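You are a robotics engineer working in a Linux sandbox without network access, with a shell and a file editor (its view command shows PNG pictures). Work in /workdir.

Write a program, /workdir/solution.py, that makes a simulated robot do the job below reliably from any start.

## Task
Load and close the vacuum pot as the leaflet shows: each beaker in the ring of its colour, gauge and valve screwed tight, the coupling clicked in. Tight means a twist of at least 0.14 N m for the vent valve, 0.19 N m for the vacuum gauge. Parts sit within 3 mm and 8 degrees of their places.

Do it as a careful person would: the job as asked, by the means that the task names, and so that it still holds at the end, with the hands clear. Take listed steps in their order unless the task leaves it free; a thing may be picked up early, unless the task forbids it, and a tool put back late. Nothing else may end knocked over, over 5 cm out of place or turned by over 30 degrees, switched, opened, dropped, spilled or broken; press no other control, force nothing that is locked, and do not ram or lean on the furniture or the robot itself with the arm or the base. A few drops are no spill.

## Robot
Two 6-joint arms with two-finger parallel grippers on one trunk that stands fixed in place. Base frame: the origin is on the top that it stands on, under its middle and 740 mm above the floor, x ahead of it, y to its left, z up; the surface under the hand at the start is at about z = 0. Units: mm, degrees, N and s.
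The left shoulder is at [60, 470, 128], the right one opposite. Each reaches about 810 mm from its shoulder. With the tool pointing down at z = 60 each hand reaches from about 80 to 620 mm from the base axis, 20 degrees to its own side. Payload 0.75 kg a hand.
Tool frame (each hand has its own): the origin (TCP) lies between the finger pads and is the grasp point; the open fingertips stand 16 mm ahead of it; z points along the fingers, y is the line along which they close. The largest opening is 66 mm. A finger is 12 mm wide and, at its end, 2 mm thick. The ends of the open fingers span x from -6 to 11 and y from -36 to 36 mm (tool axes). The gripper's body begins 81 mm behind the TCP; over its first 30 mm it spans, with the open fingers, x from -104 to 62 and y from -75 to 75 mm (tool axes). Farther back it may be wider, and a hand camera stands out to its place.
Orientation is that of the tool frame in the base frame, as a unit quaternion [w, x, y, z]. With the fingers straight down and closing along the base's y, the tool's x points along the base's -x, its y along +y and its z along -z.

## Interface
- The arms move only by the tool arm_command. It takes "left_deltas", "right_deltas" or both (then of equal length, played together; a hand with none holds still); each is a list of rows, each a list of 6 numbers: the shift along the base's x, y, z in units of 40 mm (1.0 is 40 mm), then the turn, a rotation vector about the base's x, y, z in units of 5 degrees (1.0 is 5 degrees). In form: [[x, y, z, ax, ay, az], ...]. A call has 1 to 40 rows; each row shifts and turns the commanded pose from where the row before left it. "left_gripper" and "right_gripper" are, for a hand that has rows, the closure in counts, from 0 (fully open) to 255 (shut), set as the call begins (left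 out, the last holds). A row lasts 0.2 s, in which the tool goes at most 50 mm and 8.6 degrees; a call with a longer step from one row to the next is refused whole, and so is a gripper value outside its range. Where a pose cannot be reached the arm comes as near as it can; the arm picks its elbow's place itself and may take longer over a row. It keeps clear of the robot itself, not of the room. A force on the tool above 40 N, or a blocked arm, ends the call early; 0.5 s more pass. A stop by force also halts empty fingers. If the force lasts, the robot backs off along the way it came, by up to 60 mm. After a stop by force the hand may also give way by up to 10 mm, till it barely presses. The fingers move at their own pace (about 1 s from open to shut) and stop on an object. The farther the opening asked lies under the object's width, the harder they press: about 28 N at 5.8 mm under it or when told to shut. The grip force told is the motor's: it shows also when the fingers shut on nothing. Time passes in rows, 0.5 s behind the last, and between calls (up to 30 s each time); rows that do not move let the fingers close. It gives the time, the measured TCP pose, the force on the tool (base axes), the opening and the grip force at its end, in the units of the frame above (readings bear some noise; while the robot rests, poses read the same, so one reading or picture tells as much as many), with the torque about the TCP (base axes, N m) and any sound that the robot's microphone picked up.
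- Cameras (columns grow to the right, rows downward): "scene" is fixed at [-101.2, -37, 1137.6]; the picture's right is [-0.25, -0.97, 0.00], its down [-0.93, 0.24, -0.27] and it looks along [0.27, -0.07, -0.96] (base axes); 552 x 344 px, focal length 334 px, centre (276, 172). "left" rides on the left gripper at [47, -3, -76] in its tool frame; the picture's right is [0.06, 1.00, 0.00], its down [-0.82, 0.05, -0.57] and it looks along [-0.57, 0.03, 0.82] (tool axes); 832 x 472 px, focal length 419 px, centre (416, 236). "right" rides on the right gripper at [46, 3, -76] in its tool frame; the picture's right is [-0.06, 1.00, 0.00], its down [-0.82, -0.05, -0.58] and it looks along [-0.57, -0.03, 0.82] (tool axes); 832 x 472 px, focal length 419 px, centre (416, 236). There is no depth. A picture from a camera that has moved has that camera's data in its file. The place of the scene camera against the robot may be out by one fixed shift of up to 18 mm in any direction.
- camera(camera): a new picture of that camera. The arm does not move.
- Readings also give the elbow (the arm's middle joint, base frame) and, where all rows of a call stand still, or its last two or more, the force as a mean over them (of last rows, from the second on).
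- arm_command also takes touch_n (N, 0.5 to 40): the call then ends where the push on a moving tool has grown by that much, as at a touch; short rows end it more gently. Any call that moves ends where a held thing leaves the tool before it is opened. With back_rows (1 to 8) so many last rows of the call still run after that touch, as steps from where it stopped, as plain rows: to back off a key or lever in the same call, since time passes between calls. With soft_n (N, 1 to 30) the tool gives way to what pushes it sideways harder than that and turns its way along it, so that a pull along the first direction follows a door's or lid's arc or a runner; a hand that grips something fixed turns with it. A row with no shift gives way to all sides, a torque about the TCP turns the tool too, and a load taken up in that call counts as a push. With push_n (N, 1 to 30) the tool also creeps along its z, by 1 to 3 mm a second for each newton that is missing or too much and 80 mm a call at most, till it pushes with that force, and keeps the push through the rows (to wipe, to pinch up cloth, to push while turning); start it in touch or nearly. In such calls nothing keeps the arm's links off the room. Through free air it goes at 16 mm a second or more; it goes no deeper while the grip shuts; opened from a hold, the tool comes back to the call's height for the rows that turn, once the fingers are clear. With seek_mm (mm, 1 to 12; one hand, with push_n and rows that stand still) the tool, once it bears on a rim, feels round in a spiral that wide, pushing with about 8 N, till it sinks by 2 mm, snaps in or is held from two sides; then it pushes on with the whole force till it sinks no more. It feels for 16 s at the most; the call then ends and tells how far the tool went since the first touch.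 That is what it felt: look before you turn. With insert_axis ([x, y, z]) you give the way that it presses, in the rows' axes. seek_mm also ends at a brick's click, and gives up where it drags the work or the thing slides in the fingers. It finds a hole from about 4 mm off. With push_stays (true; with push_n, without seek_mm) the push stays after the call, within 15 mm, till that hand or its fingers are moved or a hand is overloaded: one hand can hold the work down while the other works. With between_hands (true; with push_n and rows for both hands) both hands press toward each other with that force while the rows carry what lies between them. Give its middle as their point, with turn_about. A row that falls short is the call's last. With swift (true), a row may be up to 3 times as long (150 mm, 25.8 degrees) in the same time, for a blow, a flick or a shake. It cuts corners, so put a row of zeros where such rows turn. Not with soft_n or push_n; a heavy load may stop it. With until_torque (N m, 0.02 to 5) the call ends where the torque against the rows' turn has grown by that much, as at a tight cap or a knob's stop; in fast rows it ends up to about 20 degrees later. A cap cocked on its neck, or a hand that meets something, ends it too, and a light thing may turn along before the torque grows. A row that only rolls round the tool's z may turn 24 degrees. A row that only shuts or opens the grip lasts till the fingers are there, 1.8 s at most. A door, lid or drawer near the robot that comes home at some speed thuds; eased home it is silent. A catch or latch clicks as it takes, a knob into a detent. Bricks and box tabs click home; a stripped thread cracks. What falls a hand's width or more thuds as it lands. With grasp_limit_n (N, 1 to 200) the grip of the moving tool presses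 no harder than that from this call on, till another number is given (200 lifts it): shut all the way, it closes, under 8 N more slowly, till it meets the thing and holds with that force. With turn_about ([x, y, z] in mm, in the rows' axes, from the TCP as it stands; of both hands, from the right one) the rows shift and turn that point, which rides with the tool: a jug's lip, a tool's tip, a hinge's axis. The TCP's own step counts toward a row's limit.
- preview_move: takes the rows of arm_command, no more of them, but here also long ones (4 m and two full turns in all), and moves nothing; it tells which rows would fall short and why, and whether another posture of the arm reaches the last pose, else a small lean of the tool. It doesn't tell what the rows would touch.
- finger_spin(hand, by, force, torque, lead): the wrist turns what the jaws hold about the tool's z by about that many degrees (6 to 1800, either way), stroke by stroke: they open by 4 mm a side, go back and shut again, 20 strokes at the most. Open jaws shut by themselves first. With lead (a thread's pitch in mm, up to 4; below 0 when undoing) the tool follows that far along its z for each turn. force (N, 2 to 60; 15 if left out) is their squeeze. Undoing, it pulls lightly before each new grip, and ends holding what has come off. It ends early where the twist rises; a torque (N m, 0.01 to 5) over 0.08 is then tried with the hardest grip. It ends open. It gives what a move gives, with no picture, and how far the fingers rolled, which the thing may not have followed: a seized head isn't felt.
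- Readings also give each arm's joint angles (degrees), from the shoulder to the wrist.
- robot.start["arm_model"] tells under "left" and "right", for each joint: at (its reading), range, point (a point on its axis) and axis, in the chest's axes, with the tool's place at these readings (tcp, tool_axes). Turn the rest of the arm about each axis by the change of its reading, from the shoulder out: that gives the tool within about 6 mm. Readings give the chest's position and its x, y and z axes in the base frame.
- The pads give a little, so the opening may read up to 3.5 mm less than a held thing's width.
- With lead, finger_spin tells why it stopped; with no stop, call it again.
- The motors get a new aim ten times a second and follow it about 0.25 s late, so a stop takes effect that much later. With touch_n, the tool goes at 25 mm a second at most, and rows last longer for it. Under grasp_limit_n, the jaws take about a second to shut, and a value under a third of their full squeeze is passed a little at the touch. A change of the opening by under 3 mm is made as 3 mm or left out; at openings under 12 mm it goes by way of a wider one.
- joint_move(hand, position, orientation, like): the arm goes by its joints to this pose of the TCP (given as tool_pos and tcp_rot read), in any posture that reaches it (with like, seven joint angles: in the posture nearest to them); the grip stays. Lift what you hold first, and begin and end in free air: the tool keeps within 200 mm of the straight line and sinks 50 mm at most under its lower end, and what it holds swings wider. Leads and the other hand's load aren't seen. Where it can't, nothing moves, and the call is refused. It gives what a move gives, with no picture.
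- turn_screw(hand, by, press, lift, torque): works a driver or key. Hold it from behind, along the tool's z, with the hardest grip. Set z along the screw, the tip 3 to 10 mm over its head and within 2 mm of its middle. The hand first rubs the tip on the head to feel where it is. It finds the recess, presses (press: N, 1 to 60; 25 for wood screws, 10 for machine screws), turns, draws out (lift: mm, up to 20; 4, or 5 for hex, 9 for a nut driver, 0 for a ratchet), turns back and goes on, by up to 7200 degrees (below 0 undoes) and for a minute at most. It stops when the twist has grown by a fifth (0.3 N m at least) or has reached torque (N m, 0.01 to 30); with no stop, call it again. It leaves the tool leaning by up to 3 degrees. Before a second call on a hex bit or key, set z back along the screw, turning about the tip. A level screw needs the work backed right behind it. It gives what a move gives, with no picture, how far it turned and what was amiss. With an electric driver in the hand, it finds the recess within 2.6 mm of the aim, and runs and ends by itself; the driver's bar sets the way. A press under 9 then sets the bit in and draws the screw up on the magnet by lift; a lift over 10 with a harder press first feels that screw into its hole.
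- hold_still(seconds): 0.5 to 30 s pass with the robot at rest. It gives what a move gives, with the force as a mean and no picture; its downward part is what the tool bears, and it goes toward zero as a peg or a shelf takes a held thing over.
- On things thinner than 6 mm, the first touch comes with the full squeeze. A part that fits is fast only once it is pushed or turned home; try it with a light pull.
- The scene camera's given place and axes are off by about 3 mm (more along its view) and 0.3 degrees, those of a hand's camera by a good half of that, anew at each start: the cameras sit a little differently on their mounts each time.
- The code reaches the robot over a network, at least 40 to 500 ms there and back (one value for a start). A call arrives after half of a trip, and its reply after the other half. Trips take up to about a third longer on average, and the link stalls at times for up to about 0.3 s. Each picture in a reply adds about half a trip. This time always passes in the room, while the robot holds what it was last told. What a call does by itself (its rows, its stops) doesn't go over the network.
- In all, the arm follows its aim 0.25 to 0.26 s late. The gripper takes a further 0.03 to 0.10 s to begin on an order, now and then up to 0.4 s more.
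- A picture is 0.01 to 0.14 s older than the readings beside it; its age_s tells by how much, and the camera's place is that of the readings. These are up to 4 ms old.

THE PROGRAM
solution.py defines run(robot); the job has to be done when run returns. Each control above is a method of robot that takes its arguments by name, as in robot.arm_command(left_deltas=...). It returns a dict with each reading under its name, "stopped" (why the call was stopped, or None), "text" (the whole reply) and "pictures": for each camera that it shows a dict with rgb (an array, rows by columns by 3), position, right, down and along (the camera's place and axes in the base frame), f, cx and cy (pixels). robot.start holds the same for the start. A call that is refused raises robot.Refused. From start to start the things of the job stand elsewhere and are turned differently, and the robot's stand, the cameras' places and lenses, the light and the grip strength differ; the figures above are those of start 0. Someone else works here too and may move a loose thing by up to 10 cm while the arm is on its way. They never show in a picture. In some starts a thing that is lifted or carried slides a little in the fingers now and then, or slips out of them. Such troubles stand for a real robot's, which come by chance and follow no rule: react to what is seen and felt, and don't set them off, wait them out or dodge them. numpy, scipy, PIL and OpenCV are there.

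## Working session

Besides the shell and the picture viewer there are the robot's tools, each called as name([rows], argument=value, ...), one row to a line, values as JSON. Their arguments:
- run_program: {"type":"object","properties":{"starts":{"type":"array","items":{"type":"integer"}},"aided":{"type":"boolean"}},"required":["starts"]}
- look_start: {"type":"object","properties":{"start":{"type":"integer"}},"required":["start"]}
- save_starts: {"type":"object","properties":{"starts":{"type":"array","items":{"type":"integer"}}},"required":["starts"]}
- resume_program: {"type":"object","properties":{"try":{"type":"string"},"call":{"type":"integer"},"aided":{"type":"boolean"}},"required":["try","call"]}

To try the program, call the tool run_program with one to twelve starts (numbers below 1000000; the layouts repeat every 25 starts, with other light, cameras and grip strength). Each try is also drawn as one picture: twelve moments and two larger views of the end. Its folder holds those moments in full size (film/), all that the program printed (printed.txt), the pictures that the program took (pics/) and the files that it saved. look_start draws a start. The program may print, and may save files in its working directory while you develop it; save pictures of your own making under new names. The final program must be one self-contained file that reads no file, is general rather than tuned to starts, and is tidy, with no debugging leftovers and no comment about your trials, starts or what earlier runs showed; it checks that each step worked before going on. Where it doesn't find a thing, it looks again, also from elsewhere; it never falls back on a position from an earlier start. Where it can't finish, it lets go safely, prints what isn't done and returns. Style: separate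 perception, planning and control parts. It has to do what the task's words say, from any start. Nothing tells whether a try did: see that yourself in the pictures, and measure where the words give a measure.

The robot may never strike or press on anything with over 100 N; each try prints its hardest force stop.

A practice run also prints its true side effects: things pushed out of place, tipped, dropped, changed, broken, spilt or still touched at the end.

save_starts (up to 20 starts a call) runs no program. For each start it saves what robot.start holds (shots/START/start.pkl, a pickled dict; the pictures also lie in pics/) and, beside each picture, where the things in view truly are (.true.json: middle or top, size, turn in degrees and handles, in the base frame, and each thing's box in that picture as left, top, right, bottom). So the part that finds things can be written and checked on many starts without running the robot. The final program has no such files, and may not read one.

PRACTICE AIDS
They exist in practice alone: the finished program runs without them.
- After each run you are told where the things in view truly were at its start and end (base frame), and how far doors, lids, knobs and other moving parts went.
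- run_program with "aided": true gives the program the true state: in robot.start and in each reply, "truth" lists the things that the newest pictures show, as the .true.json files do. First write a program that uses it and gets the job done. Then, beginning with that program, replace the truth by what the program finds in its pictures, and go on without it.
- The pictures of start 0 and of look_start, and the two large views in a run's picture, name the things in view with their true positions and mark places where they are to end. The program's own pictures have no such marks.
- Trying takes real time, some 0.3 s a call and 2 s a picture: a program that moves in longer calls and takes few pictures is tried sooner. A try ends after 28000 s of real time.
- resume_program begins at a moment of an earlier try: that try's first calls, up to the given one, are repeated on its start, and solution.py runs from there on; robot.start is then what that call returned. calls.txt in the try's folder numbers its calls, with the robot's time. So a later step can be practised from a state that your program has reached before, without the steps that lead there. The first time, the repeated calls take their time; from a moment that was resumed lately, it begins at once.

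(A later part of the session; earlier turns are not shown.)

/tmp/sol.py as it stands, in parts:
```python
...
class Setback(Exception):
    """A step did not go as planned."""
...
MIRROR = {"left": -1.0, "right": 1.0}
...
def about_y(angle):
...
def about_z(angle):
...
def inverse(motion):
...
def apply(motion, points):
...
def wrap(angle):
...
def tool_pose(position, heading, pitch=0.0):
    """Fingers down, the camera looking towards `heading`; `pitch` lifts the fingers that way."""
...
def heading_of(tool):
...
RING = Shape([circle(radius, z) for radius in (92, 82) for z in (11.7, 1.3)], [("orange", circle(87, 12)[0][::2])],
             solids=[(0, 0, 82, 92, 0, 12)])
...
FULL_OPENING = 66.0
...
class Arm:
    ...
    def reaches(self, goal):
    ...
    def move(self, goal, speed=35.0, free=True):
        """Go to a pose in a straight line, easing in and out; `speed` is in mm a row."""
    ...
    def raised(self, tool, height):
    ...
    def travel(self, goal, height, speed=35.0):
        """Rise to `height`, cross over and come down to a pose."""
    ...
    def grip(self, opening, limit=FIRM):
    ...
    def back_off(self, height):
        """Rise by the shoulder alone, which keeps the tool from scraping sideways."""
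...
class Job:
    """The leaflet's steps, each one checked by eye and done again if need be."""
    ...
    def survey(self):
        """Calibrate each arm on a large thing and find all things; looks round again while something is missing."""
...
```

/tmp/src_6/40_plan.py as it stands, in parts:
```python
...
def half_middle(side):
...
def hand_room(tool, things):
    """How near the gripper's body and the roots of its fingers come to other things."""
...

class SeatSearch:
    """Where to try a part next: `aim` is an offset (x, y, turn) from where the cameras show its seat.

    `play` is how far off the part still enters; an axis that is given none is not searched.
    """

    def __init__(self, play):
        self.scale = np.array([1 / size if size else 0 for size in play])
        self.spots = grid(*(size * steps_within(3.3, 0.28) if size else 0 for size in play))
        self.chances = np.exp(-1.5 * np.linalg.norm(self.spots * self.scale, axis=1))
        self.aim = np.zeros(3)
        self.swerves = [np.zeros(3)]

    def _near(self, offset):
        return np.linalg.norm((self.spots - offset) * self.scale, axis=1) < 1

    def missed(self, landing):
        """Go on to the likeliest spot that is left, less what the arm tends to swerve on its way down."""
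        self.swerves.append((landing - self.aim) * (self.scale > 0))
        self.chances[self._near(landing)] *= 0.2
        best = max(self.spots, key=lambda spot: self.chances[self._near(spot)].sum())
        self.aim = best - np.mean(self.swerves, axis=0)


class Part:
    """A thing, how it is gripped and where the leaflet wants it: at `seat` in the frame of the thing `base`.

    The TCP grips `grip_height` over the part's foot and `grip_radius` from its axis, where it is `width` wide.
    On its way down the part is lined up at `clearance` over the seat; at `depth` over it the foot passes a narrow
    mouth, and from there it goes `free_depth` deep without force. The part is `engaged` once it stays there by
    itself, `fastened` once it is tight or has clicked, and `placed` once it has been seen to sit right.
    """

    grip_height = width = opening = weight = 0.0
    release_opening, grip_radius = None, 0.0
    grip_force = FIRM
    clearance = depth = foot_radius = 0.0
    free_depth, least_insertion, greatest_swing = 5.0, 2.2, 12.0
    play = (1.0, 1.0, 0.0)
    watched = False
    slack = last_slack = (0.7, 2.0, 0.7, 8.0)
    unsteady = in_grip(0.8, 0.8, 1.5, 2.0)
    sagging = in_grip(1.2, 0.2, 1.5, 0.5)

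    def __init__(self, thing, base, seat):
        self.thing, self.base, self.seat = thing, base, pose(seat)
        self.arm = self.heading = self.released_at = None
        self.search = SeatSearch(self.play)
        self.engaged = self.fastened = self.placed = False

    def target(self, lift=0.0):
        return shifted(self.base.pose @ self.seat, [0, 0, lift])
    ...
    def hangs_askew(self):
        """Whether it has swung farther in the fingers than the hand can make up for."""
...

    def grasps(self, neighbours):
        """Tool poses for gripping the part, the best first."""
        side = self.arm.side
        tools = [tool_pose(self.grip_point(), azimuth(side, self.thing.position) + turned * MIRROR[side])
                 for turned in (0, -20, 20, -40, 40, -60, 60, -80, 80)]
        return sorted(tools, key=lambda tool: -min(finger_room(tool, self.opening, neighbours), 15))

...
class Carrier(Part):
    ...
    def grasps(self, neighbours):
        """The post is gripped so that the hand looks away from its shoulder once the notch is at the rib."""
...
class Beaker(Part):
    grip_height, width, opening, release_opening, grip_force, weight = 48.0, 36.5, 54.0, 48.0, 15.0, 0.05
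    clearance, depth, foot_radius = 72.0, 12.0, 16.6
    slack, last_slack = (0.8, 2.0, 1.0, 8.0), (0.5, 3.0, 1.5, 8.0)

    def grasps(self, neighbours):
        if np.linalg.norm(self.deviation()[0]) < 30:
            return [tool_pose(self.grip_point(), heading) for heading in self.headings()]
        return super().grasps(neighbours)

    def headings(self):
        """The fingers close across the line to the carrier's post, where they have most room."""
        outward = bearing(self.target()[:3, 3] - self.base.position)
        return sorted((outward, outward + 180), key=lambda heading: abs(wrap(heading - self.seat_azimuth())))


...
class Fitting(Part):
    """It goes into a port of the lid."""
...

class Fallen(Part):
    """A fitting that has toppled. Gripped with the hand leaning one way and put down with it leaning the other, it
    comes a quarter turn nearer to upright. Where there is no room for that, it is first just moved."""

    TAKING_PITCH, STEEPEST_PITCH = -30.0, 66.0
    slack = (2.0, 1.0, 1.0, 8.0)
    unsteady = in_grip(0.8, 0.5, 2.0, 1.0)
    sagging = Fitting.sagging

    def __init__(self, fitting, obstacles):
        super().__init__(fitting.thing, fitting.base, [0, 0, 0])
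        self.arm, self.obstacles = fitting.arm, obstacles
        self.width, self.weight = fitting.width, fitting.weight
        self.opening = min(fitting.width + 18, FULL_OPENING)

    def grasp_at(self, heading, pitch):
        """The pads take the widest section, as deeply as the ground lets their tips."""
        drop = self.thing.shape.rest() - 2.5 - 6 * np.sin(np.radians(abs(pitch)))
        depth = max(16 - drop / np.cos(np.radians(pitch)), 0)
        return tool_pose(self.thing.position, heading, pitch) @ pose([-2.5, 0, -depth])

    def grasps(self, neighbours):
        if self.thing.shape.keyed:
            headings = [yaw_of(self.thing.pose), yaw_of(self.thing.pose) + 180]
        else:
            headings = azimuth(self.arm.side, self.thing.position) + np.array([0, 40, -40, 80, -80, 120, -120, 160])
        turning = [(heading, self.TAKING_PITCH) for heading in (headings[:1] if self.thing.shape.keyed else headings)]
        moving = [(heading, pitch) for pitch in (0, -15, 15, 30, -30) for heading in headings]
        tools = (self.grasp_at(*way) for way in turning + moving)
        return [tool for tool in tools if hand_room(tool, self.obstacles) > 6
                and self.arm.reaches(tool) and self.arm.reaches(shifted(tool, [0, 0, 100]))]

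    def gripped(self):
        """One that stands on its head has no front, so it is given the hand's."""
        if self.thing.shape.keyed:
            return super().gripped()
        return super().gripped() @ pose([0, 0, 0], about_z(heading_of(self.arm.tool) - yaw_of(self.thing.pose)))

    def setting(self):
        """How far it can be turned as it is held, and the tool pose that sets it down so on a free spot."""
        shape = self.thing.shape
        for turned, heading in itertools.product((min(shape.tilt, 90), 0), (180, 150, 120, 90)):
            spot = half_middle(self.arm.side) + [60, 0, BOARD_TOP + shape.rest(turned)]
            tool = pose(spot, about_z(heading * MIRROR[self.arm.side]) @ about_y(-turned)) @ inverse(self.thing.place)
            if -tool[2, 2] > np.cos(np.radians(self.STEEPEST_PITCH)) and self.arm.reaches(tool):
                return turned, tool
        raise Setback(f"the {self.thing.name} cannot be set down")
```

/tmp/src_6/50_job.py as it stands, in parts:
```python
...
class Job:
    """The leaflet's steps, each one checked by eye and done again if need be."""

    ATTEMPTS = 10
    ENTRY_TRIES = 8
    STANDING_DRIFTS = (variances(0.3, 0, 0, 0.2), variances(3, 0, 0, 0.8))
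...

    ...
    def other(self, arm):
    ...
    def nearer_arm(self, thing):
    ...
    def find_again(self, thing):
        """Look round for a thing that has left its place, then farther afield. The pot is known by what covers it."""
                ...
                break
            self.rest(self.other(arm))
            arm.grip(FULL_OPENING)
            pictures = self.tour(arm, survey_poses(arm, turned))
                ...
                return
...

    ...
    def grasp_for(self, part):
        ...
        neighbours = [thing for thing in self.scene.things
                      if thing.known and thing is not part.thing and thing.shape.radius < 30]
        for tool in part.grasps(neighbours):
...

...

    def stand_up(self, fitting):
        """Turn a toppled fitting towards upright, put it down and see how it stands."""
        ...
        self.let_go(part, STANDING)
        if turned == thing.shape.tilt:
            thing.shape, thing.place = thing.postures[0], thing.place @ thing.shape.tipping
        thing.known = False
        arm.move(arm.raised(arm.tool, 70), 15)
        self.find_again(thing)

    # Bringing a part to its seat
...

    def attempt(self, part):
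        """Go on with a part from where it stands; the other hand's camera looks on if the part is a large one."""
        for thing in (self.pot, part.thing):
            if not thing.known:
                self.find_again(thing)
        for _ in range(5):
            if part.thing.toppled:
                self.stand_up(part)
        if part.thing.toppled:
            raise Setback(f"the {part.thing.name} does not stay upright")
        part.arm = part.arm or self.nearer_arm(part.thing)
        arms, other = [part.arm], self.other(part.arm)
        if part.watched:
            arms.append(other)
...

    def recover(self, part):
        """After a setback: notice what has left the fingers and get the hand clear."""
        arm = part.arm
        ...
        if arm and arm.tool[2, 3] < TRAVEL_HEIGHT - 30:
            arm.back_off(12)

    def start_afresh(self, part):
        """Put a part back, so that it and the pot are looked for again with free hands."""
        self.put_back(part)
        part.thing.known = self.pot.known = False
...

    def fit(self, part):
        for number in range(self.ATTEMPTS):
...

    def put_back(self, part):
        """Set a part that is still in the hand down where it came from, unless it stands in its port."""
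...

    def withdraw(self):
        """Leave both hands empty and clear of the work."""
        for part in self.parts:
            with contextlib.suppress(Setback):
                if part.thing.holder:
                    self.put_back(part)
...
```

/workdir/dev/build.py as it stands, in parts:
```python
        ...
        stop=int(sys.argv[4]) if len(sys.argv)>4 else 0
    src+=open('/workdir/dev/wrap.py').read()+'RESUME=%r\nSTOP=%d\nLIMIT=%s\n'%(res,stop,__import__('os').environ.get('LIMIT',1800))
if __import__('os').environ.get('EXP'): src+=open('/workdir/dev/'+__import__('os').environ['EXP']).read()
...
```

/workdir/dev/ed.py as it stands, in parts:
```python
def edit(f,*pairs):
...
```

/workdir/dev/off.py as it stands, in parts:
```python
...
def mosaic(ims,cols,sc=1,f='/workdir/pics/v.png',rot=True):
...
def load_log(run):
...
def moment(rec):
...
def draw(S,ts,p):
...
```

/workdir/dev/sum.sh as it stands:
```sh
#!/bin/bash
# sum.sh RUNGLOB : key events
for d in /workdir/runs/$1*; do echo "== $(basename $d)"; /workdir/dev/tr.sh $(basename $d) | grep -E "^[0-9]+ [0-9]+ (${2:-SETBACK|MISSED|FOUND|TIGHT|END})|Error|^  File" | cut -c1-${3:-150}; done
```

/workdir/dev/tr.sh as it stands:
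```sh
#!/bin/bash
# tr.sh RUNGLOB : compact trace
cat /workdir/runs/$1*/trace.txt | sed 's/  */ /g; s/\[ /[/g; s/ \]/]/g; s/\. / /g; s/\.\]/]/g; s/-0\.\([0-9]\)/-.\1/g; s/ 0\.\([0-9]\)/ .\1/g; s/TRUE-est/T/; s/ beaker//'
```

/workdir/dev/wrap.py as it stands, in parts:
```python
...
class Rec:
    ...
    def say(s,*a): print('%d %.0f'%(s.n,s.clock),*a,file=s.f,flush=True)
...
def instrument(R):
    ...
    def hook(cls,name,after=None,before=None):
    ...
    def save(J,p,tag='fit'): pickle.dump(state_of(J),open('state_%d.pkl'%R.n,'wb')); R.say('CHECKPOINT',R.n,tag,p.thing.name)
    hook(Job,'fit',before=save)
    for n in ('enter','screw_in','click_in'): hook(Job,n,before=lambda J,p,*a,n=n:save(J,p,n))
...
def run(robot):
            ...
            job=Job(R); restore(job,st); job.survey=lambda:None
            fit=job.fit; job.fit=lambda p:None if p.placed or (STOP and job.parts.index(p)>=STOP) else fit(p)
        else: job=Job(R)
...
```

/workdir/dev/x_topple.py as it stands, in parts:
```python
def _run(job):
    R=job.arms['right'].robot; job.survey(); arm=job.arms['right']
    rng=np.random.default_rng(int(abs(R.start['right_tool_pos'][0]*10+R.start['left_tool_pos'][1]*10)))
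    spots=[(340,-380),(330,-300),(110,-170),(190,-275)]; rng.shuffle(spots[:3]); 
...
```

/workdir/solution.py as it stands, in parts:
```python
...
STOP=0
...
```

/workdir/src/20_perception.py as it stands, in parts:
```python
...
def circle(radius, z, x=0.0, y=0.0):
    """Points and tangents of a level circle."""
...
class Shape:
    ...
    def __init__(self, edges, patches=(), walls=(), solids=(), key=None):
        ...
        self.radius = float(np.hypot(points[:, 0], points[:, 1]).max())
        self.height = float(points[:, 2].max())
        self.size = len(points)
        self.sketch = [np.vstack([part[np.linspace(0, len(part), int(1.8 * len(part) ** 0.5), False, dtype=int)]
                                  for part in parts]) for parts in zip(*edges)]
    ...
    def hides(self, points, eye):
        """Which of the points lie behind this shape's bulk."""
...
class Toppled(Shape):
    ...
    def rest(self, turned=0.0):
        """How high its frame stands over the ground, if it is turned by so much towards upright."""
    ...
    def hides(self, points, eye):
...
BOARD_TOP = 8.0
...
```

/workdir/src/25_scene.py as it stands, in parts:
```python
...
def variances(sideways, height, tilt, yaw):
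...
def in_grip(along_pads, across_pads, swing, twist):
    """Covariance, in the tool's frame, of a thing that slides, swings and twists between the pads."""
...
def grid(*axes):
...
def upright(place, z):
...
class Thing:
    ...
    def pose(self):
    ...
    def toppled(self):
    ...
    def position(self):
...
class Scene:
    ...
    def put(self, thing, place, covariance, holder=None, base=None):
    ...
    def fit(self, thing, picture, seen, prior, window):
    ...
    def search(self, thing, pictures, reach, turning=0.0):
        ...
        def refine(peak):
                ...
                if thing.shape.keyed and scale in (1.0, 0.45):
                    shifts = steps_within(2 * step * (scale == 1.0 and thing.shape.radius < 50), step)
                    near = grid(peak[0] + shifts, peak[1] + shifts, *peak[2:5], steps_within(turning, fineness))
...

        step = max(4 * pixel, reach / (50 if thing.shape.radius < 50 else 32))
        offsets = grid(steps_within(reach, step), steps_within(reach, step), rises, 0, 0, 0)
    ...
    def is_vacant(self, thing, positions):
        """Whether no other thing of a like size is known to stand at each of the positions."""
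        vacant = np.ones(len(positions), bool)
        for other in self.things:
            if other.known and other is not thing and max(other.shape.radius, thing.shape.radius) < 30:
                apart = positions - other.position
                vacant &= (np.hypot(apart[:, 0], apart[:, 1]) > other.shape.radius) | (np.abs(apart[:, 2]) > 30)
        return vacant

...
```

```bash
cd /workdir; python - <<'E'
exec(open('/workdir/dev/ed.py').read())
edit('src/20_perception.py',
'''        self.height = float(points[:, 2].max())
''','''        self.height = float(points[:, 2].max())
        self.small = self.radius < 50
''')
edit('src/25_scene.py',
'(scale == 1.0 and thing.shape.radius < 50)','(scale == 1.0 and thing.shape.small)',
'(50 if thing.shape.radius < 50 else 32)','(50 if thing.shape.small else 32)',
'''            if other.known and other is not thing and max(other.shape.radius, thing.shape.radius) < 30:
                apart = positions - other.position
                vacant &= (np.hypot(apart[:, 0], apart[:, 1]) > other.shape.radius) | (np.abs(apart[:, 2]) > 30)
''','''            if other.known and other is not thing and other.shape.small and thing.shape.small:
                apart = positions - other.position
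                vacant &= (np.hypot(*apart[:, :2].T) > other.postures[0].radius) | (np.abs(apart[:, 2]) > 30)
''',
'''Whether no other thing of a like size is known to stand at each''','''Whether no other thing of a like size is known to be at each''')
edit('src/40_plan.py',
'''class SeatSearch:''','''def is_clear(points, things):
    """Whether none of the points lies in or under a thing."""
    overhead = np.array([0, 0, 1e4])
    return not any(thing.shape.hides(apply(inverse(thing.pose), points), overhead).any() for thing in things)


class SeatSearch:''',
'''    release_opening, grip_radius = None, 0.0
''','''    release_opening, grip_radius, toppled_grip = None, 0.0, 0.0
''',
'''where it is `width` wide.
    On its way down''','''where it is `width` wide;
    if the part has toppled, `toppled_grip` nearer to its top than its frame is.
    On its way down''',
'''        self.engaged = self.fastened = self.placed = False
''','''        self.engaged = self.fastened = self.placed = False
        self.setbacks = 0
''',
'''    clearance, depth, foot_radius = 72.0, 12.0, 16.6
''','''    toppled_grip = 10.0
    clearance, depth, foot_radius = 72.0, 12.0, 16.6
''',
('class Fallen(Part):','    def grasps(self, neighbours):\n        if self.thing.shape.keyed'),
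'''class Fallen(Part):
    """A part that has toppled. Gripped with the hand leaning one way and put down with it leaning the other, it
    comes a quarter turn nearer to upright. Where there is no room for that, it is first just moved."""

    TAKING_PITCH, STEEPEST_PITCH = -30.0, 66.0
    SPOTS = sorted(grid(range(-60, 91, 30), range(-60, 61, 30), BOARD_TOP), key=lambda spot: np.hypot(
        spot[0] - 60, spot[1] + 30))
    slack = (2.0, 1.0, 1.0, 8.0)
    unsteady = in_grip(0.8, 0.5, 2.0, 1.0)
    sagging = Fitting.sagging

    def __init__(self, part, obstacles):
        super().__init__(part.thing, part.base, [0, 0, 0])
        self.arm, self.obstacles = part.arm, obstacles
        self.width, self.weight = part.width, part.weight
        self.grip_force, self.toppled_grip = part.grip_force, part.toppled_grip
        self.opening = min(part.width + 18, FULL_OPENING)

    def grip_point(self):
        return apply(self.thing.pose, self.toppled_grip * self.thing.shape.tipping[:3, 2])

    def grasp_at(self, heading, pitch):
        """The pads take it as deeply as the ground and other things let their tips; None if that is too little."""
        ground = self.thing.position[2] - self.thing.shape.rest()
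        sweep = np.linspace(self.width / 2, self.opening / 2 + 4, 4)
        for depth in np.arange(0, 14.5, 0.5):
            tool = tool_pose(self.grip_point(), heading, pitch) @ pose([-2.5, 0, -depth])
            tips = apply(tool, grid([-3.5, 2.5, 8.5], np.r_[sweep, -sweep], 16)) - [0, 0, 2.5]
            if tips[:, 2].min() > ground and is_clear(tips, self.obstacles):
                return tool
        return None

''',
'''        return [tool for tool in tools if hand_room(tool, self.obstacles) > 6
''','''        return [tool for tool in tools if tool is not None and hand_room(tool, self.obstacles) > 6
''',
('''        shape = self.thing.shape
        for turned, heading in''','        raise Setback(f"the {self.thing.name} cannot be set down'),
'''        shape, sign = self.thing.shape, MIRROR[self.arm.side]
        footprint = np.vstack([circle(radius, 2)[0] for radius in np.linspace(5, shape.radius + 10, 6)])
        spots = (half_middle(self.arm.side) + spot * [1, sign, 1] for spot in self.SPOTS)
        spots = [spot for spot in spots if is_clear(spot + footprint, self.obstacles)]
        for turned, spot, heading in itertools.product((min(shape.tilt, 90), 0), spots, (180, 150, 120, 90)):
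            place = pose(spot + [0, 0, shape.rest(turned)], about_z(heading * sign) @ about_y(-turned))
            tool = place @ inverse(self.thing.place)
            if (-tool[2, 2] > np.cos(np.radians(self.STEEPEST_PITCH)) and self.arm.reaches(tool)
                    and hand_room(tool, self.obstacles) > 6):
                return turned, tool
''')
edit('src/50_job.py',
'''    ATTEMPTS = 10
''','''    SETBACKS, ATTEMPTS = 10, 30
''',
'''if thing.known and thing is not part.thing and thing.shape.radius < 30]''','''if thing.known and thing is not part.thing and thing.shape.small]''',
('''    def stand_up(self, fitting):''','''        self.rest(self.other(arm))
        if thing.holder is None:'''),
'''    def stand_up(self, toppled):
        """Turn a toppled part towards upright and put it down on a free spot."""
        thing = toppled.thing
        arm = toppled.arm = thing.holder or self.nearer_arm(thing)
        part = Fallen(toppled, [other for other in self.scene.things if other.known and other is not thing])
''',
'''        if turned == thing.shape.tilt:
            thing.shape, thing.place = thing.postures[0], thing.place @ thing.shape.tipping
        thing.known = False
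        arm.move(arm.raised(arm.tool, 70), 15)
        self.find_again(thing)
''','''        place, tilt = thing.pose, thing.shape.tilt - turned
        if tilt < 20:
            thing.shape, place = thing.postures[0], place @ thing.shape.tipping
        self.scene.put(thing, upright(place, place[2, 3]), variances(2.5, 1.5, 2.5 if thing.toppled else 0.05, 3))
        thing.known = tilt < 20 or not turned
        arm.move(arm.raised(arm.tool, 70), 15)
''',
('''    def attempt(self, part):''','''        part.arm = part.arm or self.nearer_arm'''),
'''    def attempt(self, part):
        """Do what a part needs next."""
        lost = [thing for thing in (self.pot, part.thing) if not thing.known]
        if lost:
            self.find_again(lost[0])
        elif part.thing.toppled:
            self.stand_up(part)
        else:
            self.install(part)

    def install(self, part):
        """Go on with a part from where it stands; the other hand's camera looks on if the part is a large one."""
''',
('''    def fit(self, part):''','''    def put_back('''),
'''    def fit(self, parts):
        """Fit the parts of one step. Those that stand go first, which makes room for righting a toppled one."""
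        for _ in range(self.ATTEMPTS):
            part = min((part for part in parts if not part.placed), key=lambda part: part.thing.toppled)
            try:
                self.attempt(part)
            except Setback as setback:
                print(f"Setback: {setback}.")
                part.setbacks += 1
                with contextlib.suppress(Setback):
                    self.recover(part)
            if all(part.placed for part in parts):
                return
            if part.setbacks == self.SETBACKS:
                break
        raise Setback(f"the {part.thing.name} could not be fitted")

''',
'''            arm.back_off(12)

''','''            arm.back_off(12)
        if part.thing.holder and not isinstance(part, Fitting) and (part.hangs_askew() or part.setbacks % 3 == 0):
            self.start_afresh(part)

''',
'''"""After a setback: notice what has left the fingers and get the hand clear."""''','''"""After a setback: notice what has left the fingers, get the hand clear, and now and then start afresh."""''',
'''        for part in self.parts:
            self.fit(part)
''','''        for _, step in itertools.groupby(self.parts, type):
            self.fit(list(step))
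''')
edit('dev/wrap.py',
"hook(Job,'fit',before=save)","hook(Job,'attempt',before=lambda J,p:p.thing.holder or save(J,p))",
"job.fit=lambda p:None if p.placed or (STOP and job.parts.index(p)>=STOP) else fit(p)","job.fit=lambda ps:None if all(p.placed for p in ps) or (STOP and job.parts.index(ps[0])>=STOP) else fit(ps)")
E
sed -n '/^class Part/,/^    def target/p' src/40_plan.py; for r in 061_start137 061_start139 061_start141 062_start145 062_start147 063_start149; do echo $r $(grep -h "CHECKPOINT.*fit.*beaker" runs/$r/trace.txt | awk '{print $4}'); done; cat runs/061_start137/calls.txt | head -3
```

```text
class Part:
    """A thing, how it is gripped and where the leaflet wants it: at `seat` in the frame of the thing `base`.

    The TCP grips `grip_height` over the part's foot and `grip_radius` from its axis, where it is `width` wide;
    if the part has toppled, `toppled_grip` nearer to its top than its frame is.
    On its way down the part is lined up at `clearance` over the seat; at `depth` over it the foot passes a narrow
    mouth, and from there it goes `free_depth` deep without force. The part is `engaged` once it stays there by
    itself, `fastened` once it is tight or has clicked, and `placed` once it has been seen to sit right.
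    """

    grip_height = width = opening = weight = 0.0
    release_opening, grip_radius, toppled_grip = None, 0.0, 0.0
    grip_force = FIRM
    clearance = depth = foot_radius = 0.0
    free_depth, least_insertion, greatest_swing = 5.0, 2.2, 12.0
    play = (1.0, 1.0, 0.0)
    watched = False
    slack = last_slack = (0.7, 2.0, 0.7, 8.0)
    unsteady = in_grip(0.8, 0.8, 1.5, 2.0)
    sagging = in_grip(1.2, 0.2, 1.5, 0.5)

    def __init__(self, thing, base, seat):
        self.thing, self.base, self.seat = thing, base, pose(seat)
        self.arm = self.heading = self.released_at = None
        self.search = SeatSearch(self.play)
        self.engaged = self.fastened = self.placed = False
        self.setbacks = 0

    def target(self, lift=0.0):
061_start137 246 322 389 470
061_start139 197 275 386 456
061_start141 184 261 337 411
062_start145 333 438 513 618
062_start147 174 248 354 431
063_start149 182 285 394 675
1 1.0 s joint_move
2 1.8 s joint_move
3 7.7 s arm_command
```

```bash
cd /workdir; cat > dev/x_drop.py <<'E'

_enter=Job.enter; _state={}
def _dropping(job,part,arms):
    arm=part.arm; R=arm.robot; idx=job.parts.index(part)
    if not _state:
        rng=_state['rng']=np.random.default_rng(int(abs(R.start['right_tool_pos'][0]*10+R.start['left_tool_pos'][1]*10)))
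        _state['todo']=list(rng.permutation(DROP)[:COUNT])
    rng=_state['rng']
    if idx in _state['todo']:
        _state['todo'].remove(idx); others=[t for t in job.scene.things if t is not part.thing and t.known]
        for _ in range(500):
            g=tool_pose([rng.uniform(*XR),rng.uniform(-350,-150),rng.uniform(95,130)],rng.uniform(-60,260),rng.uniform(*PITCH))
            if arm.reaches(g) and hand_room(g,others)>15 and g[0,3]-200*g[0,2]<330 and min(np.hypot(*(t.position-g[:3,3])[:2])-t.shape.radius for t in others if t.shape is not RING)>25: break
        arm.travel(tool_pose([*g[:2,3],160],heading_of(g)),160,25); arm.move(g,20); R.say('DROP',part.thing.name,g[:3,3])
        arm.grip(66); arm.move(arm.raised(arm.tool,40)); arm.grip(0)
        raise Setback('dropped for the test')
    return _enter(job,part,arms)
Job.enter=_dropping
def _run(job):
    job.survey()
    for _, step in itertools.groupby(job.parts[:UPTO], type): job.fit(list(step))
Job.run=_run
DROP,COUNT,UPTO,XR,PITCH=[1,2,3,4],2,5,(120,270),(25,55)
E
LIMIT=2200 EXP=x_drop.py python dev/build.py dev
```

```text
(no output)
```

run_program(starts=[155,156,157,158], aided=true)

```text
start 155: the program ran to its end; ended at 1619 s after 868 calls; force stops 0; side effects: none; picture: runs/071_start155/film.png
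truly, at the start (base frame, mm): vacuum pot middle [211.0, -21.0, 37.0], turned -90.0 degrees; beaker carrier middle [65.0, 177.0, 37.0], turned -87.0 degrees; red resin beaker middle [247.0, -302.0, 34.0], turned -90.0 degrees; red resin beaker middle [247.0, -230.0, 34.0], turned -90.0 degrees; grey resin beaker middle [175.0, -231.0, 34.0], turned -90.0 degrees; white resin beaker middle [175.0, -303.0, 34.0], turned -90.0 degrees; sealing ring middle [211.0, -267.0, 14.0], turned -90.0 degrees; acrylic lid middle [197.0, 302.0, 30.0], turned -87.0 degrees; vacuum gauge middle [46.0, -258.0, 36.0], turned -90.0 degrees; vent valve middle [46.0, -183.0, 36.0], turned -90.0 degrees; hose coupling middle [47.0, -333.0, 37.0], turned -90.0 degrees; beaker board middle [161.0, -267.0, 13.0], turned -90.0 degrees; vacuum lid board middle [139.0, 249.0, 4.0], turned -87.0 degrees; vacuum pot leaflet middle [437.0, -44.0, 133.0], turned -90.0 degrees
truly, at the end (base frame, mm): vacuum pot middle [211.0, -21.0, 37.0], turned -90.0 degrees; beaker carrier middle [211.0, -22.0, 37.0], turned -90.0 degrees; red resin beaker middle [181.0, -52.0, 38.0], turned -85.0 degrees; red resin beaker middle [242.0, 8.0, 38.0], turned -96.0 degrees; grey resin beaker middle [243.0, -52.0, 38.0], turned 38.0 degrees; white resin beaker middle [224.0, -255.0, 25.0], turned -37.0 degrees; sealing ring middle [211.0, -267.0, 14.0], turned -90.0 degrees; acrylic lid middle [197.0, 302.0, 30.0], turned -87.0 degrees; vacuum gauge middle [46.0, -258.0, 36.0], turned -90.0 degrees; vent valve middle [46.0, -183.0, 36.0], turned -90.0 degrees; hose coupling middle [47.0, -333.0, 37.0], turned -90.0 degrees; beaker board middle [161.0, -267.0, 13.0], turned -90.0 degrees; vacuum lid board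 middle [139.0, 249.0, 4.0], turned -87.0 degrees; vacuum pot leaflet middle [503.0, -61.0, 133.0], turned -95.0 degrees
Setback: dropped for the test.
Setback: dropped for the test.
Setback: the white beaker is not where it was.
Setback: the white beaker is not where it was.
Setback: the white beaker is not where it was.
Setback: the white beaker is not where it was.
Setback: the white beaker is not where it was.
Setback: the white beaker is not where it was.
Setback: the white beaker is not where it was.
Setback: the white beaker is not where it was.
Setback: the white beaker is not where it was.
Giving up: the white beaker could not be fitted. Not done: white beaker, sealing ring, lid, vacuum gauge, vent valve, hose coupling

start 156: the program ran to its end; ended at 838 s after 579 calls; force stops 9, the hardest at 68 N; side effects: none; picture: runs/071_start156/film.png
truly, at the start (base frame, mm): vacuum pot middle [184.0, -25.0, 37.0], turned -92.0 degrees; beaker carrier middle [74.0, 184.0, 37.0], turned -92.0 degrees; red resin beaker middle [236.0, -311.0, 34.0], turned -90.0 degrees; red resin beaker middle [236.0, -239.0, 34.0], turned -90.0 degrees; grey resin beaker middle [164.0, -239.0, 34.0], turned -90.0 degrees; white resin beaker middle [164.0, -311.0, 34.0], turned -90.0 degrees; sealing ring middle [200.0, -275.0, 14.0], turned -90.0 degrees; acrylic lid middle [217.0, 296.0, 30.0], turned -92.0 degrees; vacuum gauge middle [35.0, -265.0, 36.0], turned -90.0 degrees; vent valve middle [35.0, -190.0, 36.0], turned -90.0 degrees; hose coupling middle [35.0, -340.0, 37.0], turned -90.0 degrees; beaker board middle [150.0, -275.0, 13.0], turned -90.0 degrees; vacuum lid board middle [155.0, 248.0, 4.0], turned -92.0 degrees; vacuum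 pot leaflet middle [439.0, -14.0, 133.0], turned -89.0 degrees
truly, at the end (base frame, mm): vacuum pot middle [184.0, -25.0, 37.0], turned -92.0 degrees; beaker carrier middle [186.0, -25.0, 37.0], turned -92.0 degrees; red resin beaker middle [145.0, -143.0, 25.0], turned 39.0 degrees; red resin beaker middle [144.0, -276.0, 25.0], turned -25.0 degrees; grey resin beaker middle [215.0, -56.0, 38.0], turned -24.0 degrees; white resin beaker middle [158.0, 6.0, 38.0], turned -15.0 degrees; sealing ring middle [200.0, -275.0, 14.0], turned -90.0 degrees; acrylic lid middle [217.0, 296.0, 30.0], turned -92.0 degrees; vacuum gauge middle [35.0, -265.0, 36.0], turned -90.0 degrees; vent valve middle [35.0, -190.0, 36.0], turned -90.0 degrees; hose coupling middle [35.0, -340.0, 37.0], turned -90.0 degrees; beaker board middle [150.0, -275.0, 13.0], turned -90.0 degrees; vacuum lid board middle [155.0, 248.0, 4.0], turned -92.0 degrees; vacuum pot leaflet middle [439.0, -14.0, 133.0], turned -89.0 degrees
Setback: dropped for the test.
Setback: dropped for the test.
Setback: the right arm was stopped in row 4 (right hand): the force on the tool passed its limit at 52 N (the readings are from after the stop); the commanded pose is now the measured one.
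Setback: the right arm was stopped in row 4 (right hand): the force on the tool passed its limit at 68 N (the readings are from after the stop); the commanded pose is now the measured one.
Setback: the right arm was stopped in row 6 (right hand): the force on the tool passed its limit at 50 N (the readings are from after the stop); the commanded pose is now the measured one.
Setback: the right arm was stopped in row 4 (right hand): the force on the tool passed its limit at 47 N (the readings are from after the stop); the commanded pose is now the measured one.
Setback: the right arm was stopped in row 4 (right hand): the force on the tool passed its limit at 46 N (the readings are from after the stop); the commanded pose is now the measured one.
Setback: the right arm was stopped in row 6 (right hand): the force on the tool passed its limit at 48 N (the readings are from after the stop); the commanded pose is now the measured one.
Setback: the right arm was stopped in row 5 (right hand): the force on the tool passed its limit at 40 N (the readings are from after the stop); the commanded pose is now the measured one.
Setback: the right arm was stopped in row 4 (right hand): the force on the tool passed its limit at 61 N (the readings are from after the stop); the commanded pose is now the measured one.
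Setback: the right arm was stopped in row 4 (right hand): the force on the tool passed its limit at 51 N (the readings are from after the stop); the commanded pose is now the measured one.
Giving up: the red beaker could not be fitted. Not done: red beaker, red beaker, sealing ring, lid, vacuum gauge, vent valve, hose coupling

start 157: the program ran to its end; ended at 1638 s after 965 calls; force stops 0; side effects: none; picture: runs/071_start157/film.png
truly, at the start (base frame, mm): vacuum pot middle [218.0, -19.0, 37.0], turned -83.0 degrees; beaker carrier middle [72.0, 187.0, 37.0], turned -90.0 degrees; red resin beaker middle [236.0, -311.0, 34.0], turned -90.0 degrees; red resin beaker middle [236.0, -239.0, 34.0], turned -90.0 degrees; grey resin beaker middle [164.0, -239.0, 34.0], turned -90.0 degrees; white resin beaker middle [164.0, -311.0, 34.0], turned -90.0 degrees; sealing ring middle [200.0, -275.0, 14.0], turned -90.0 degrees; acrylic lid middle [210.0, 305.0, 30.0], turned -90.0 degrees; vacuum gauge middle [35.0, -265.0, 36.0], turned -90.0 degrees; vent valve middle [35.0, -190.0, 36.0], turned -90.0 degrees; hose coupling middle [35.0, -340.0, 37.0], turned -90.0 degrees; vacuum lid board middle [150.0, 255.0, 4.0], turned -90.0 degrees; beaker board middle [150.0, -275.0, 13.0], turned -90.0 degrees
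truly, at the end (base frame, mm): vacuum pot middle [218.0, -19.0, 37.0], turned -83.0 degrees; beaker carrier middle [220.0, -20.0, 37.0], turned -82.0 degrees; red resin beaker middle [194.0, -55.0, 38.0], turned -78.0 degrees; red resin beaker middle [245.0, 16.0, 38.0], turned -108.0 degrees; grey resin beaker middle [173.0, -125.0, 29.0], turned 59.0 degrees; white resin beaker middle [185.0, 6.0, 38.0], turned -62.0 degrees; sealing ring middle [200.0, -275.0, 14.0], turned -90.0 degrees; acrylic lid middle [210.0, 305.0, 30.0], turned -90.0 degrees; vacuum gauge middle [35.0, -265.0, 36.0], turned -90.0 degrees; vent valve middle [35.0, -190.0, 36.0], turned -90.0 degrees; hose coupling middle [35.0, -340.0, 37.0], turned -90.0 degrees; beaker board middle [150.0, -275.0, 13.0], turned -90.0 degrees; vacuum lid board middle [150.0, 255.0, 4.0], turned -90.0 degrees; vacuum pot leaflet middle [476.0, -39.0, 133.0], turned -97.0 degrees
Setback: the red beaker is not where it was.
Setback: dropped for the test.
Setback: dropped for the test.
Setback: the grey beaker is not where it was.
Setback: the red beaker is not where it was.
Setback: the grey beaker is not where it was.
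Setback: the grey beaker is not where it was.
Setback: the grey beaker is not where it was.
Setback: the grey beaker is not where it was.
Setback: there is no room to grip the grey beaker.
Setback: there is no room to grip the grey beaker.
Setback: there is no room to grip the grey beaker.
Setback: there is no room to grip the grey beaker.
Giving up: the grey beaker could not be fitted. Not done: grey beaker, sealing ring, lid, vacuum gauge, vent valve, hose coupling

start 158: the program ran to its end; ended at 844 s after 638 calls; force stops 0; side effects: none; picture: runs/071_start158/film.png
truly, at the start (base frame, mm): vacuum pot middle [208.0, -9.0, 37.0], turned -88.0 degrees; beaker carrier middle [72.0, 187.0, 37.0], turned -90.0 degrees; red resin beaker middle [240.0, -299.0, 34.0], turned -89.0 degrees; red resin beaker middle [239.0, -227.0, 34.0], turned -89.0 degrees; grey resin beaker middle [167.0, -228.0, 34.0], turned -89.0 degrees; white resin beaker middle [168.0, -300.0, 34.0], turned -89.0 degrees; sealing ring middle [203.0, -263.0, 14.0], turned -89.0 degrees; acrylic lid middle [210.0, 305.0, 30.0], turned -90.0 degrees; vacuum gauge middle [38.0, -256.0, 36.0], turned -89.0 degrees; vent valve middle [37.0, -181.0, 36.0], turned -89.0 degrees; beaker board middle [153.0, -264.0, 13.0], turned -89.0 degrees; vacuum lid board middle [150.0, 255.0, 4.0], turned -90.0 degrees; vacuum pot leaflet middle [441.0, -20.0, 133.0], turned -89.0 degrees
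truly, at the end (base frame, mm): vacuum pot middle [208.0, -9.0, 37.0], turned -88.0 degrees; beaker carrier middle [210.0, -9.0, 37.0], turned -87.0 degrees; red resin beaker middle [238.0, 22.0, 38.0], turned -110.0 degrees; red resin beaker middle [180.0, -40.0, 38.0], turned -93.0 degrees; grey resin beaker middle [242.0, -38.0, 38.0], turned -18.0 degrees; white resin beaker middle [179.0, 21.0, 38.0], turned -58.0 degrees; sealing ring middle [203.0, -263.0, 14.0], turned -89.0 degrees; acrylic lid middle [210.0, 305.0, 30.0], turned -90.0 degrees; vacuum gauge middle [38.0, -256.0, 36.0], turned -89.0 degrees; vent valve middle [37.0, -181.0, 36.0], turned -89.0 degrees; beaker board middle [153.0, -264.0, 13.0], turned -89.0 degrees; vacuum lid board middle [150.0, 255.0, 4.0], turned -90.0 degrees; vacuum pot leaflet middle [441.0, -20.0, 133.0], turned -89.0 degrees
Setback: dropped for the test.
Setback: the white beaker is not where it was.
Setback: dropped for the test.
The vacuum pot is loaded and closed.
```

```bash
cd /workdir; dev/sum.sh 071 'SETBACK|DROP|FOUND|STAND_UP|PLACED|END' 170
```

```text
== 071_start155
131 195 PLACED carrier [-.4 .6 -0] .0 -.1
202 270 PLACED red [-.3 -.9 0] .0 -.0
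222 300 DROP white [225 -253.8 103.3]
225 304 SETBACK dropped for the test
256 348 FOUND white [290.7 -193 15.8] 63 0 T [-71.5 -62 5.9] t88 z-1
276 409 DROP grey [203.9 -167.3 103.8]
279 413 SETBACK dropped for the test
311 459 FOUND grey [176.9 -144.4 8.4] 0 64 T [1.1 2.4 -.4] y0 t0 z8
375 558 PLACED grey [0.7 .1 0] .0 .0
439 626 PLACED red [-.4 .6 0] .0 .0
439 626 STAND_UP white real 739 
446 636 SETBACK the white is not where it was
533 823 FOUND white [360.3 122.2 20.5] 87 94 T [-135.9 -382.9 4.5] t88 z-1
533 823 STAND_UP white real 1039 
540 870 SETBACK the white is not where it was
572 909 FOUND white [374.7 123.7 10] 87 95 T [-150.2 -384.5 14.9] t88 z-1
572 909 STAND_UP white real 1126 
579 957 SETBACK the white is not where it was
611 995 FOUND white [388.5 126.6 9.7] 87 95 T [-164.1 -387.4 15.1] t88 z-1
611 995 STAND_UP white real 1214 
618 1043 SETBACK the white is not where it was
649 1081 FOUND white [401.4 125.9 16.7] 87 93 T [-177.1 -386.7 8.1] t88 z-1
649 1081 STAND_UP white real 1302 
656 1128 SETBACK the white is not where it was
686 1164 FOUND white [419.3 126 19.3] 87 93 T [-195 -386.8 5.5] t88 z-1
686 1164 STAND_UP white real 1393 
693 1212 SETBACK the white is not where it was
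725 1251 FOUND white [429.9 125.5 11.8] 87 92 T [-205.6 -386.3 13] t88 z-1
725 1251 STAND_UP white real 1475 
732 1295 SETBACK the white is not where it was
792 1406 FOUND white [184.3 14.3 -9.9] 0 -0 T [39.7 -269.3 8.4] y0 t88 z-1
798 1448 SETBACK the white is not where it was
856 1562 FOUND white [265.3 73.6 30] 102 93 T [-41 -334.3 -4.6] t88 z-1
856 1562 STAND_UP white real 1885 
863 1609 SETBACK the white is not where it was
866 1612 SETBACK the white could not be fitted
868 1619 END real 1918 cpu 635
== 071_start156
158 229 PLACED carrier [1 -.1 0] .0 -.2
183 274 DROP red [181.5 -173.7 105.9]
186 278 SETBACK dropped for the test
218 331 FOUND red [144.2 -149.7 24.9] 87 120 T [3.7 1.7 -0] t89 z4
295 450 PLACED white [0.8 -.1 0] .0 .0
355 518 PLACED grey [-.9 -.1 -0] .0 .0
377 558 DROP red [166.7 -328.4 112.4]
380 562 SETBACK dropped for the test
412 613 FOUND red [138 -283 25.3] 87 66 T [3.6 1.7 -.5] t88 z1
412 613 STAND_UP red real 871 
425 666 SETBACK the right arm was stopped in row 4 (right hand): the force on the tool passed its limit at 52 N (the readings are from after the stop); the commanded pose
428 670 STAND_UP red real 904 
449 691 SETBACK the right arm was stopped in row 4 (right hand): the force on the tool passed its limit at 68 N (the readings are from after the stop); the commanded pose
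452 695 STAND_UP red real 928 
463 705 SETBACK the right arm was stopped in row 6 (right hand): the force on the tool passed its limit at 50 N (the readings are from after the stop); the commanded pose
466 708 STAND_UP red real 938 
480 724 SETBACK the right arm was stopped in row 4 (right hand): the force on the tool passed its limit at 47 N (the readings are from after the stop); the commanded pose
485 730 STAND_UP red real 953 
506 752 SETBACK the right arm was stopped in row 4 (right hand): the force on the tool passed its limit at 46 N (the readings are from after the stop); the commanded pose
510 757 STAND_UP red real 974 
523 772 SETBACK the right arm was stopped in row 6 (right hand): the force on the tool passed its limit at 48 N (the readings are from after the stop); the commanded pose
528 777 STAND_UP red real 989 
541 792 SETBACK the right arm was stopped in row 5 (right hand): the force on the tool passed its limit at 40 N (the readings are from after the stop); the commanded pose
544 795 STAND_UP red real 1003 
558 810 SETBACK the right arm was stopped in row 4 (right hand): the force on the tool passed its limit at 61 N (the readings are from after the stop); the commanded pose
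561 813 STAND_UP red real 1016 
574 828 SETBACK the right arm was stopped in row 4 (right hand): the force on the tool passed its limit at 51 N (the readings are from after the stop); the commanded pose
577 831 SETBACK the red could not be fitted
579 838 END real 1032 cpu 314
== 071_start157
194 249 PLACED carrier [1.4 -1.3 0] .0 .7
208 267 SETBACK the red is not where it was
238 308 FOUND red [202.9 -252.2 8.1] 0 0 T [4.1 3.2 -.1] y0 t0 z8
259 372 DROP red [198.4 -349.3 122.7]
262 375 SETBACK dropped for the test
293 413 FOUND red [197.8 -347.5 33.3] 102 134 T [4.1 3.4 .1] t104 z3
365 521 PLACED white [-.1 .4 0] .0 .0
389 560 DROP grey [191.1 -163 123.5]
392 564 SETBACK dropped for the test
478 760 FOUND grey [244.8 22.6 -2.5] 0 0 T [-71.8 -147.6 -.5] y0 t16 z-3
485 807 SETBACK the grey is not where it was
517 851 FOUND grey [371.2 139.6 24.1] 87 82 T [-199 -270.3 5.4] t16 z-3
600 970 PLACED red [-.2 -0 0] .0 .0
600 970 STAND_UP red real 1302 
630 1010 STAND_UP red real 1340 
637 1019 SETBACK the red is not where it was
668 1066 FOUND red [212.2 -280 25.4] 87 -179 T [4.6 3 -.6] t88 z1
668 1066 STAND_UP red real 1517 
778 1220 PLACED red [0 1.2 0] .0 .0
778 1220 STAND_UP grey real 1659 
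786 1235 SETBACK the grey is not where it was
816 1272 FOUND grey [383.9 149.4 10.1] 87 96 T [-210.3 -280.1 18.4] t16 z-3
816 1272 STAND_UP grey real 1760 
823 1318 SETBACK the grey is not where it was
853 1355 FOUND grey [400.7 151.2 10.5] 87 95 T [-227.2 -282 17.9] t16 z-3
853 1355 STAND_UP grey real 1863 
860 1401 SETBACK the grey is not where it was
919 1509 FOUND grey [223.3 308.9 28] 102 -179 T [-44.8 -433.8 2.8] t16 z-3
919 1509 STAND_UP grey real 2059 
925 1546 SETBACK the grey is not where it was
956 1593 FOUND grey [222.2 297.6 24.8] 102 -179 T [-43.5 -422.5 5.1] t16 z-3
956 1593 STAND_UP grey real 2200 
958 1625 SETBACK there is no room to grip the grey
958 1625 STAND_UP grey real 2220 
960 1626 SETBACK there is no room to grip the grey
960 1626 STAND_UP grey real 2222 
962 1628 SETBACK there is no room to grip the grey
962 1628 STAND_UP grey real 2223 
964 1630 SETBACK there is no room to grip the grey
964 1630 SETBACK the grey could not be fitted
965 1638 END real 2229 cpu 835
== 071_start158
150 201 PLACED carrier [0.9 -.9 0] .0 -.3
172 232 DROP red [163.6 -166.1 121.8]
175 235 SETBACK dropped for the test
206 274 FOUND red [190.9 -142.9 8.2] 0 -9 T [0.1 2.9 -.2] y0 t0 z8
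275 371 PLACED red [-.3 -.3 0] .0 -.0
287 385 SETBACK the white is not where it was
317 425 FOUND white [226.2 -307.5 7.7] 0 0 T [0.8 3.5 .3] y0 t0 z8
336 487 DROP white [210.1 -309.9 110]
339 490 SETBACK dropped for the test
371 534 FOUND white [214.8 -313.6 25] 87 -60 T [-1.8 6.6 -.3] t88 z-1
445 635 PLACED grey [0.3 .3 -0] .0 .0
515 702 PLACED red [0 .8 0] .0 -.0
515 702 STAND_UP white real 918 
636 837 PLACED white [0.4 1.1 -0] .0 -.0
638 844 END real 1048 cpu 288
```

```bash
cd /workdir; dev/tr.sh 071_start156 | awk '$1>=412 && $1<=452' | cut -c1-170; cat > dev/tb7.py <<'E'
exec(open('/workdir/dev/off.py').read())
ims=[]
for run,ns,nm in (('071_start156',(413,430),'red beaker'),('071_start155',(226,256),'white beaker'),('071_start155',(447,480),'white beaker')):
    L=load_log(run); k=[n for n in L if ns[0]<=n<=ns[1]]; print(k)
    for n in (k[:2] if len(k)<5 else [k[1],k[3]]):
        S,T,p=moment(L[n]); ims.append(draw(S,[T[nm]] if run[-1]=='6' else [],p))
mosaic(ims,2,0.8)
E
python dev/tb7.py
```

```text
412 613 obs red r #389 sup .68 n227 s1 [138 -283.2 25.4] tilt 2.5 T [3.6 2 -.5] t88 z1
412 613 obs red r #393 sup .67 n224 s9 [138 -283.2 25.1] tilt 2.0 T [3.6 1.9 -.2] t88 z1
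412 613 obs red r #397 sup .61 n205 s6 [138 -283 25.2] tilt 1.7 T [3.6 1.8 -.4] t88 z1
412 613 obs red r #400 sup .65 n228 s5 [138.1 -283 25.2] tilt 1.5 T [3.5 1.7 -.3] t88 z1
412 613 obs red r #412 sup .72 n227 s3 [138 -283 25.3] tilt 1.5 T [3.6 1.7 -.4] t88 z1
412 613 obs red r #409 sup .62 n228 s7 [138 -283 25.3] tilt 1.4 T [3.6 1.7 -.5] t88 z1
412 613 FOUND red [138 -283 25.3] 87 66 T [3.6 1.7 -.5] t88 z1
412 613 CHECKPOINT 412 fit red
412 613 STAND_UP red real 871 
412 613 PICK red real 871 
414 645 grip [66] r [226.7 -251 221.6] h-170 f[1 0 -0] tw-.04 w65.5
416 657 move r [144.1 -128.7 196.4] h-60 f[-3 -9 -3] tw0.03 w65.5 e [-.3 1.3 1.4]
417 659 move r [144.1 -129.3 129.1] h-60 f[0 0 6] tw0.08 w65.5 e [-.3 .7 -.1]
419 660 obs red r #419 sup .65 n227 s2 [144.1 -150.1 24.8] tilt 2.3 T [3.9 2 .1] t89 z4
420 661 grip [54.5] r [142.7 -128.2 129.6] h-60 f[-2 -1 -3] tw-.07 w54.5
422 663 move r [140.9 -144.4 76] h-60 f[-1 2 5] tw0.12 w54.5 e [0 .2 1.8]
424 664 obs red r #424 sup .79 n226 s2 [143.8 -150.3 24.8] tilt 2.3 T [4.1 2.3 .2] t89 z4
424 664 settle r [140.5 -144.4 75.8] h-60 f[0 0 -4] tw-.06 w54.5 e [-.1 .5 1.7 .2 .2 -.4]
425 666 reply arm_command ['stops so far: 1, the hardest at 52 N', 'stopped in row 4 (right hand): the force on the tool passed its limit at 52 N (the readings are from a
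425 666 SETBACK the right arm was stopped in row 4 (right hand): the force on the tool passed its limit at 52 N (the readings are from after the stop); the commanded pose
426 668 reply joint_move ['stops so far: 1, the hardest at 52 N'] None
426 668 RECOVER red real 902 
427 668 reply arm_command ['stops so far: 1, the hardest at 52 N'] None
428 670 reply arm_command ['stops so far: 1, the hardest at 52 N'] None
428 670 back_off [12] r [141.2 -140.8 83.2] h-60 f[2 7 -5] tw0.03 w50.8
428 670 CHECKPOINT 428 fit red
428 670 STAND_UP red real 904 
428 670 PICK red real 904 
429 670 reply joint_move ['stops so far: 1, the hardest at 52 N'] None
430 672 reply arm_command ['stops so far: 1, the hardest at 52 N'] None
430 672 grip [66] r [140.7 -140.7 83.6] h-60 f[-0 -2 -1] tw0.09 w65.8
431 673 reply arm_command ['stops so far: 1, the hardest at 52 N'] None
431 673 move r [143.7 -129.8 126.1] h-60 f[-3 -8 -4] tw-.08 w65.8 e [-.5 .2 -1.5]
432 674 reply arm_command ['stops so far: 1, the hardest at 52 N'] None
433 674 obs red r #433 sup .63 n227 s1 [143.5 -150.2 24.8] tilt 2.3 T [4.4 2.2 .1] t89 z4
434 675 reply arm_command ['stops so far: 1, the hardest at 52 N'] None
434 675 grip [54.5] r [142.7 -128.3 127] h-60 f[0 2 -0] tw0.07 w54.8
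436 677 reply arm_command ['stops so far: 1, the hardest at 52 N'] None
436 677 move r [141.2 -141.3 80.5] h-60 f[0 -2 22] tw0.04 w53.6 e [1 3.2 7.8]
437 678 reply arm_command ['stops so far: 1, the hardest at 52 N'] None
438 678 obs red r #438 sup .75 n226 s8 [143.6 -150.1 24.8] tilt 2.4 T [4.3 2.1 .1] t89 z4
439 680 reply arm_command ['stops so far: 1, the hardest at 52 N'] None
440 681 reply arm_command ['stops so far: 1, the hardest at 52 N'] None
441 682 reply arm_command ['stops so far: 1, the hardest at 52 N'] None
442 683 reply arm_command ['stops so far: 1, the hardest at 52 N'] None
443 684 reply arm_command ['stops so far: 1, the hardest at 52 N'] None
444 685 reply arm_command ['stops so far: 1, the hardest at 52 N'] None
445 686 reply arm_command ['stops so far: 1, the hardest at 52 N'] None
446 688 reply arm_command ['stops so far: 1, the hardest at 52 N'] None
447 689 reply arm_command ['stops so far: 1, the hardest at 52 N'] None
448 690 reply arm_command ['stops so far: 1, the hardest at 52 N'] None
448 690 settle r [140.9 -142.1 80.3] h-59 f[0 0 17] tw-.08 w55.0 e [0.6 2.2 7.6 1.3 -.4 .8]
449 691 reply arm_command ['stops so far: 2, the hardest at 68 N', 'stopped in row 4 (right hand): the force on the tool passed its limit at 68 N (the readings are from a
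449 691 SETBACK the right arm was stopped in row 4 (right hand): the force on the tool passed its limit at 68 N (the readings are from after the stop); the commanded pose
450 693 reply joint_move ['stops so far: 2, the hardest at 68 N'] None
450 693 RECOVER red real 926 
451 694 reply arm_command ['stops so far: 2, the hardest at 68 N'] None
452 695 reply arm_command ['stops so far: 2, the hardest at 68 N'] None
452 695 back_off [12] r [142.5 -139.6 91.5] h-60 f[6 10 -2] tw0.05 w51.8
452 695 CHECKPOINT 452 fit red
452 695 STAND_UP red real 928 
452 695 PICK red real 928 
[419, 424]
[233, 237, 241, 244, 247, 250, 253, 256]
[454, 458, 462, 465, 468, 471, 474, 477]
```

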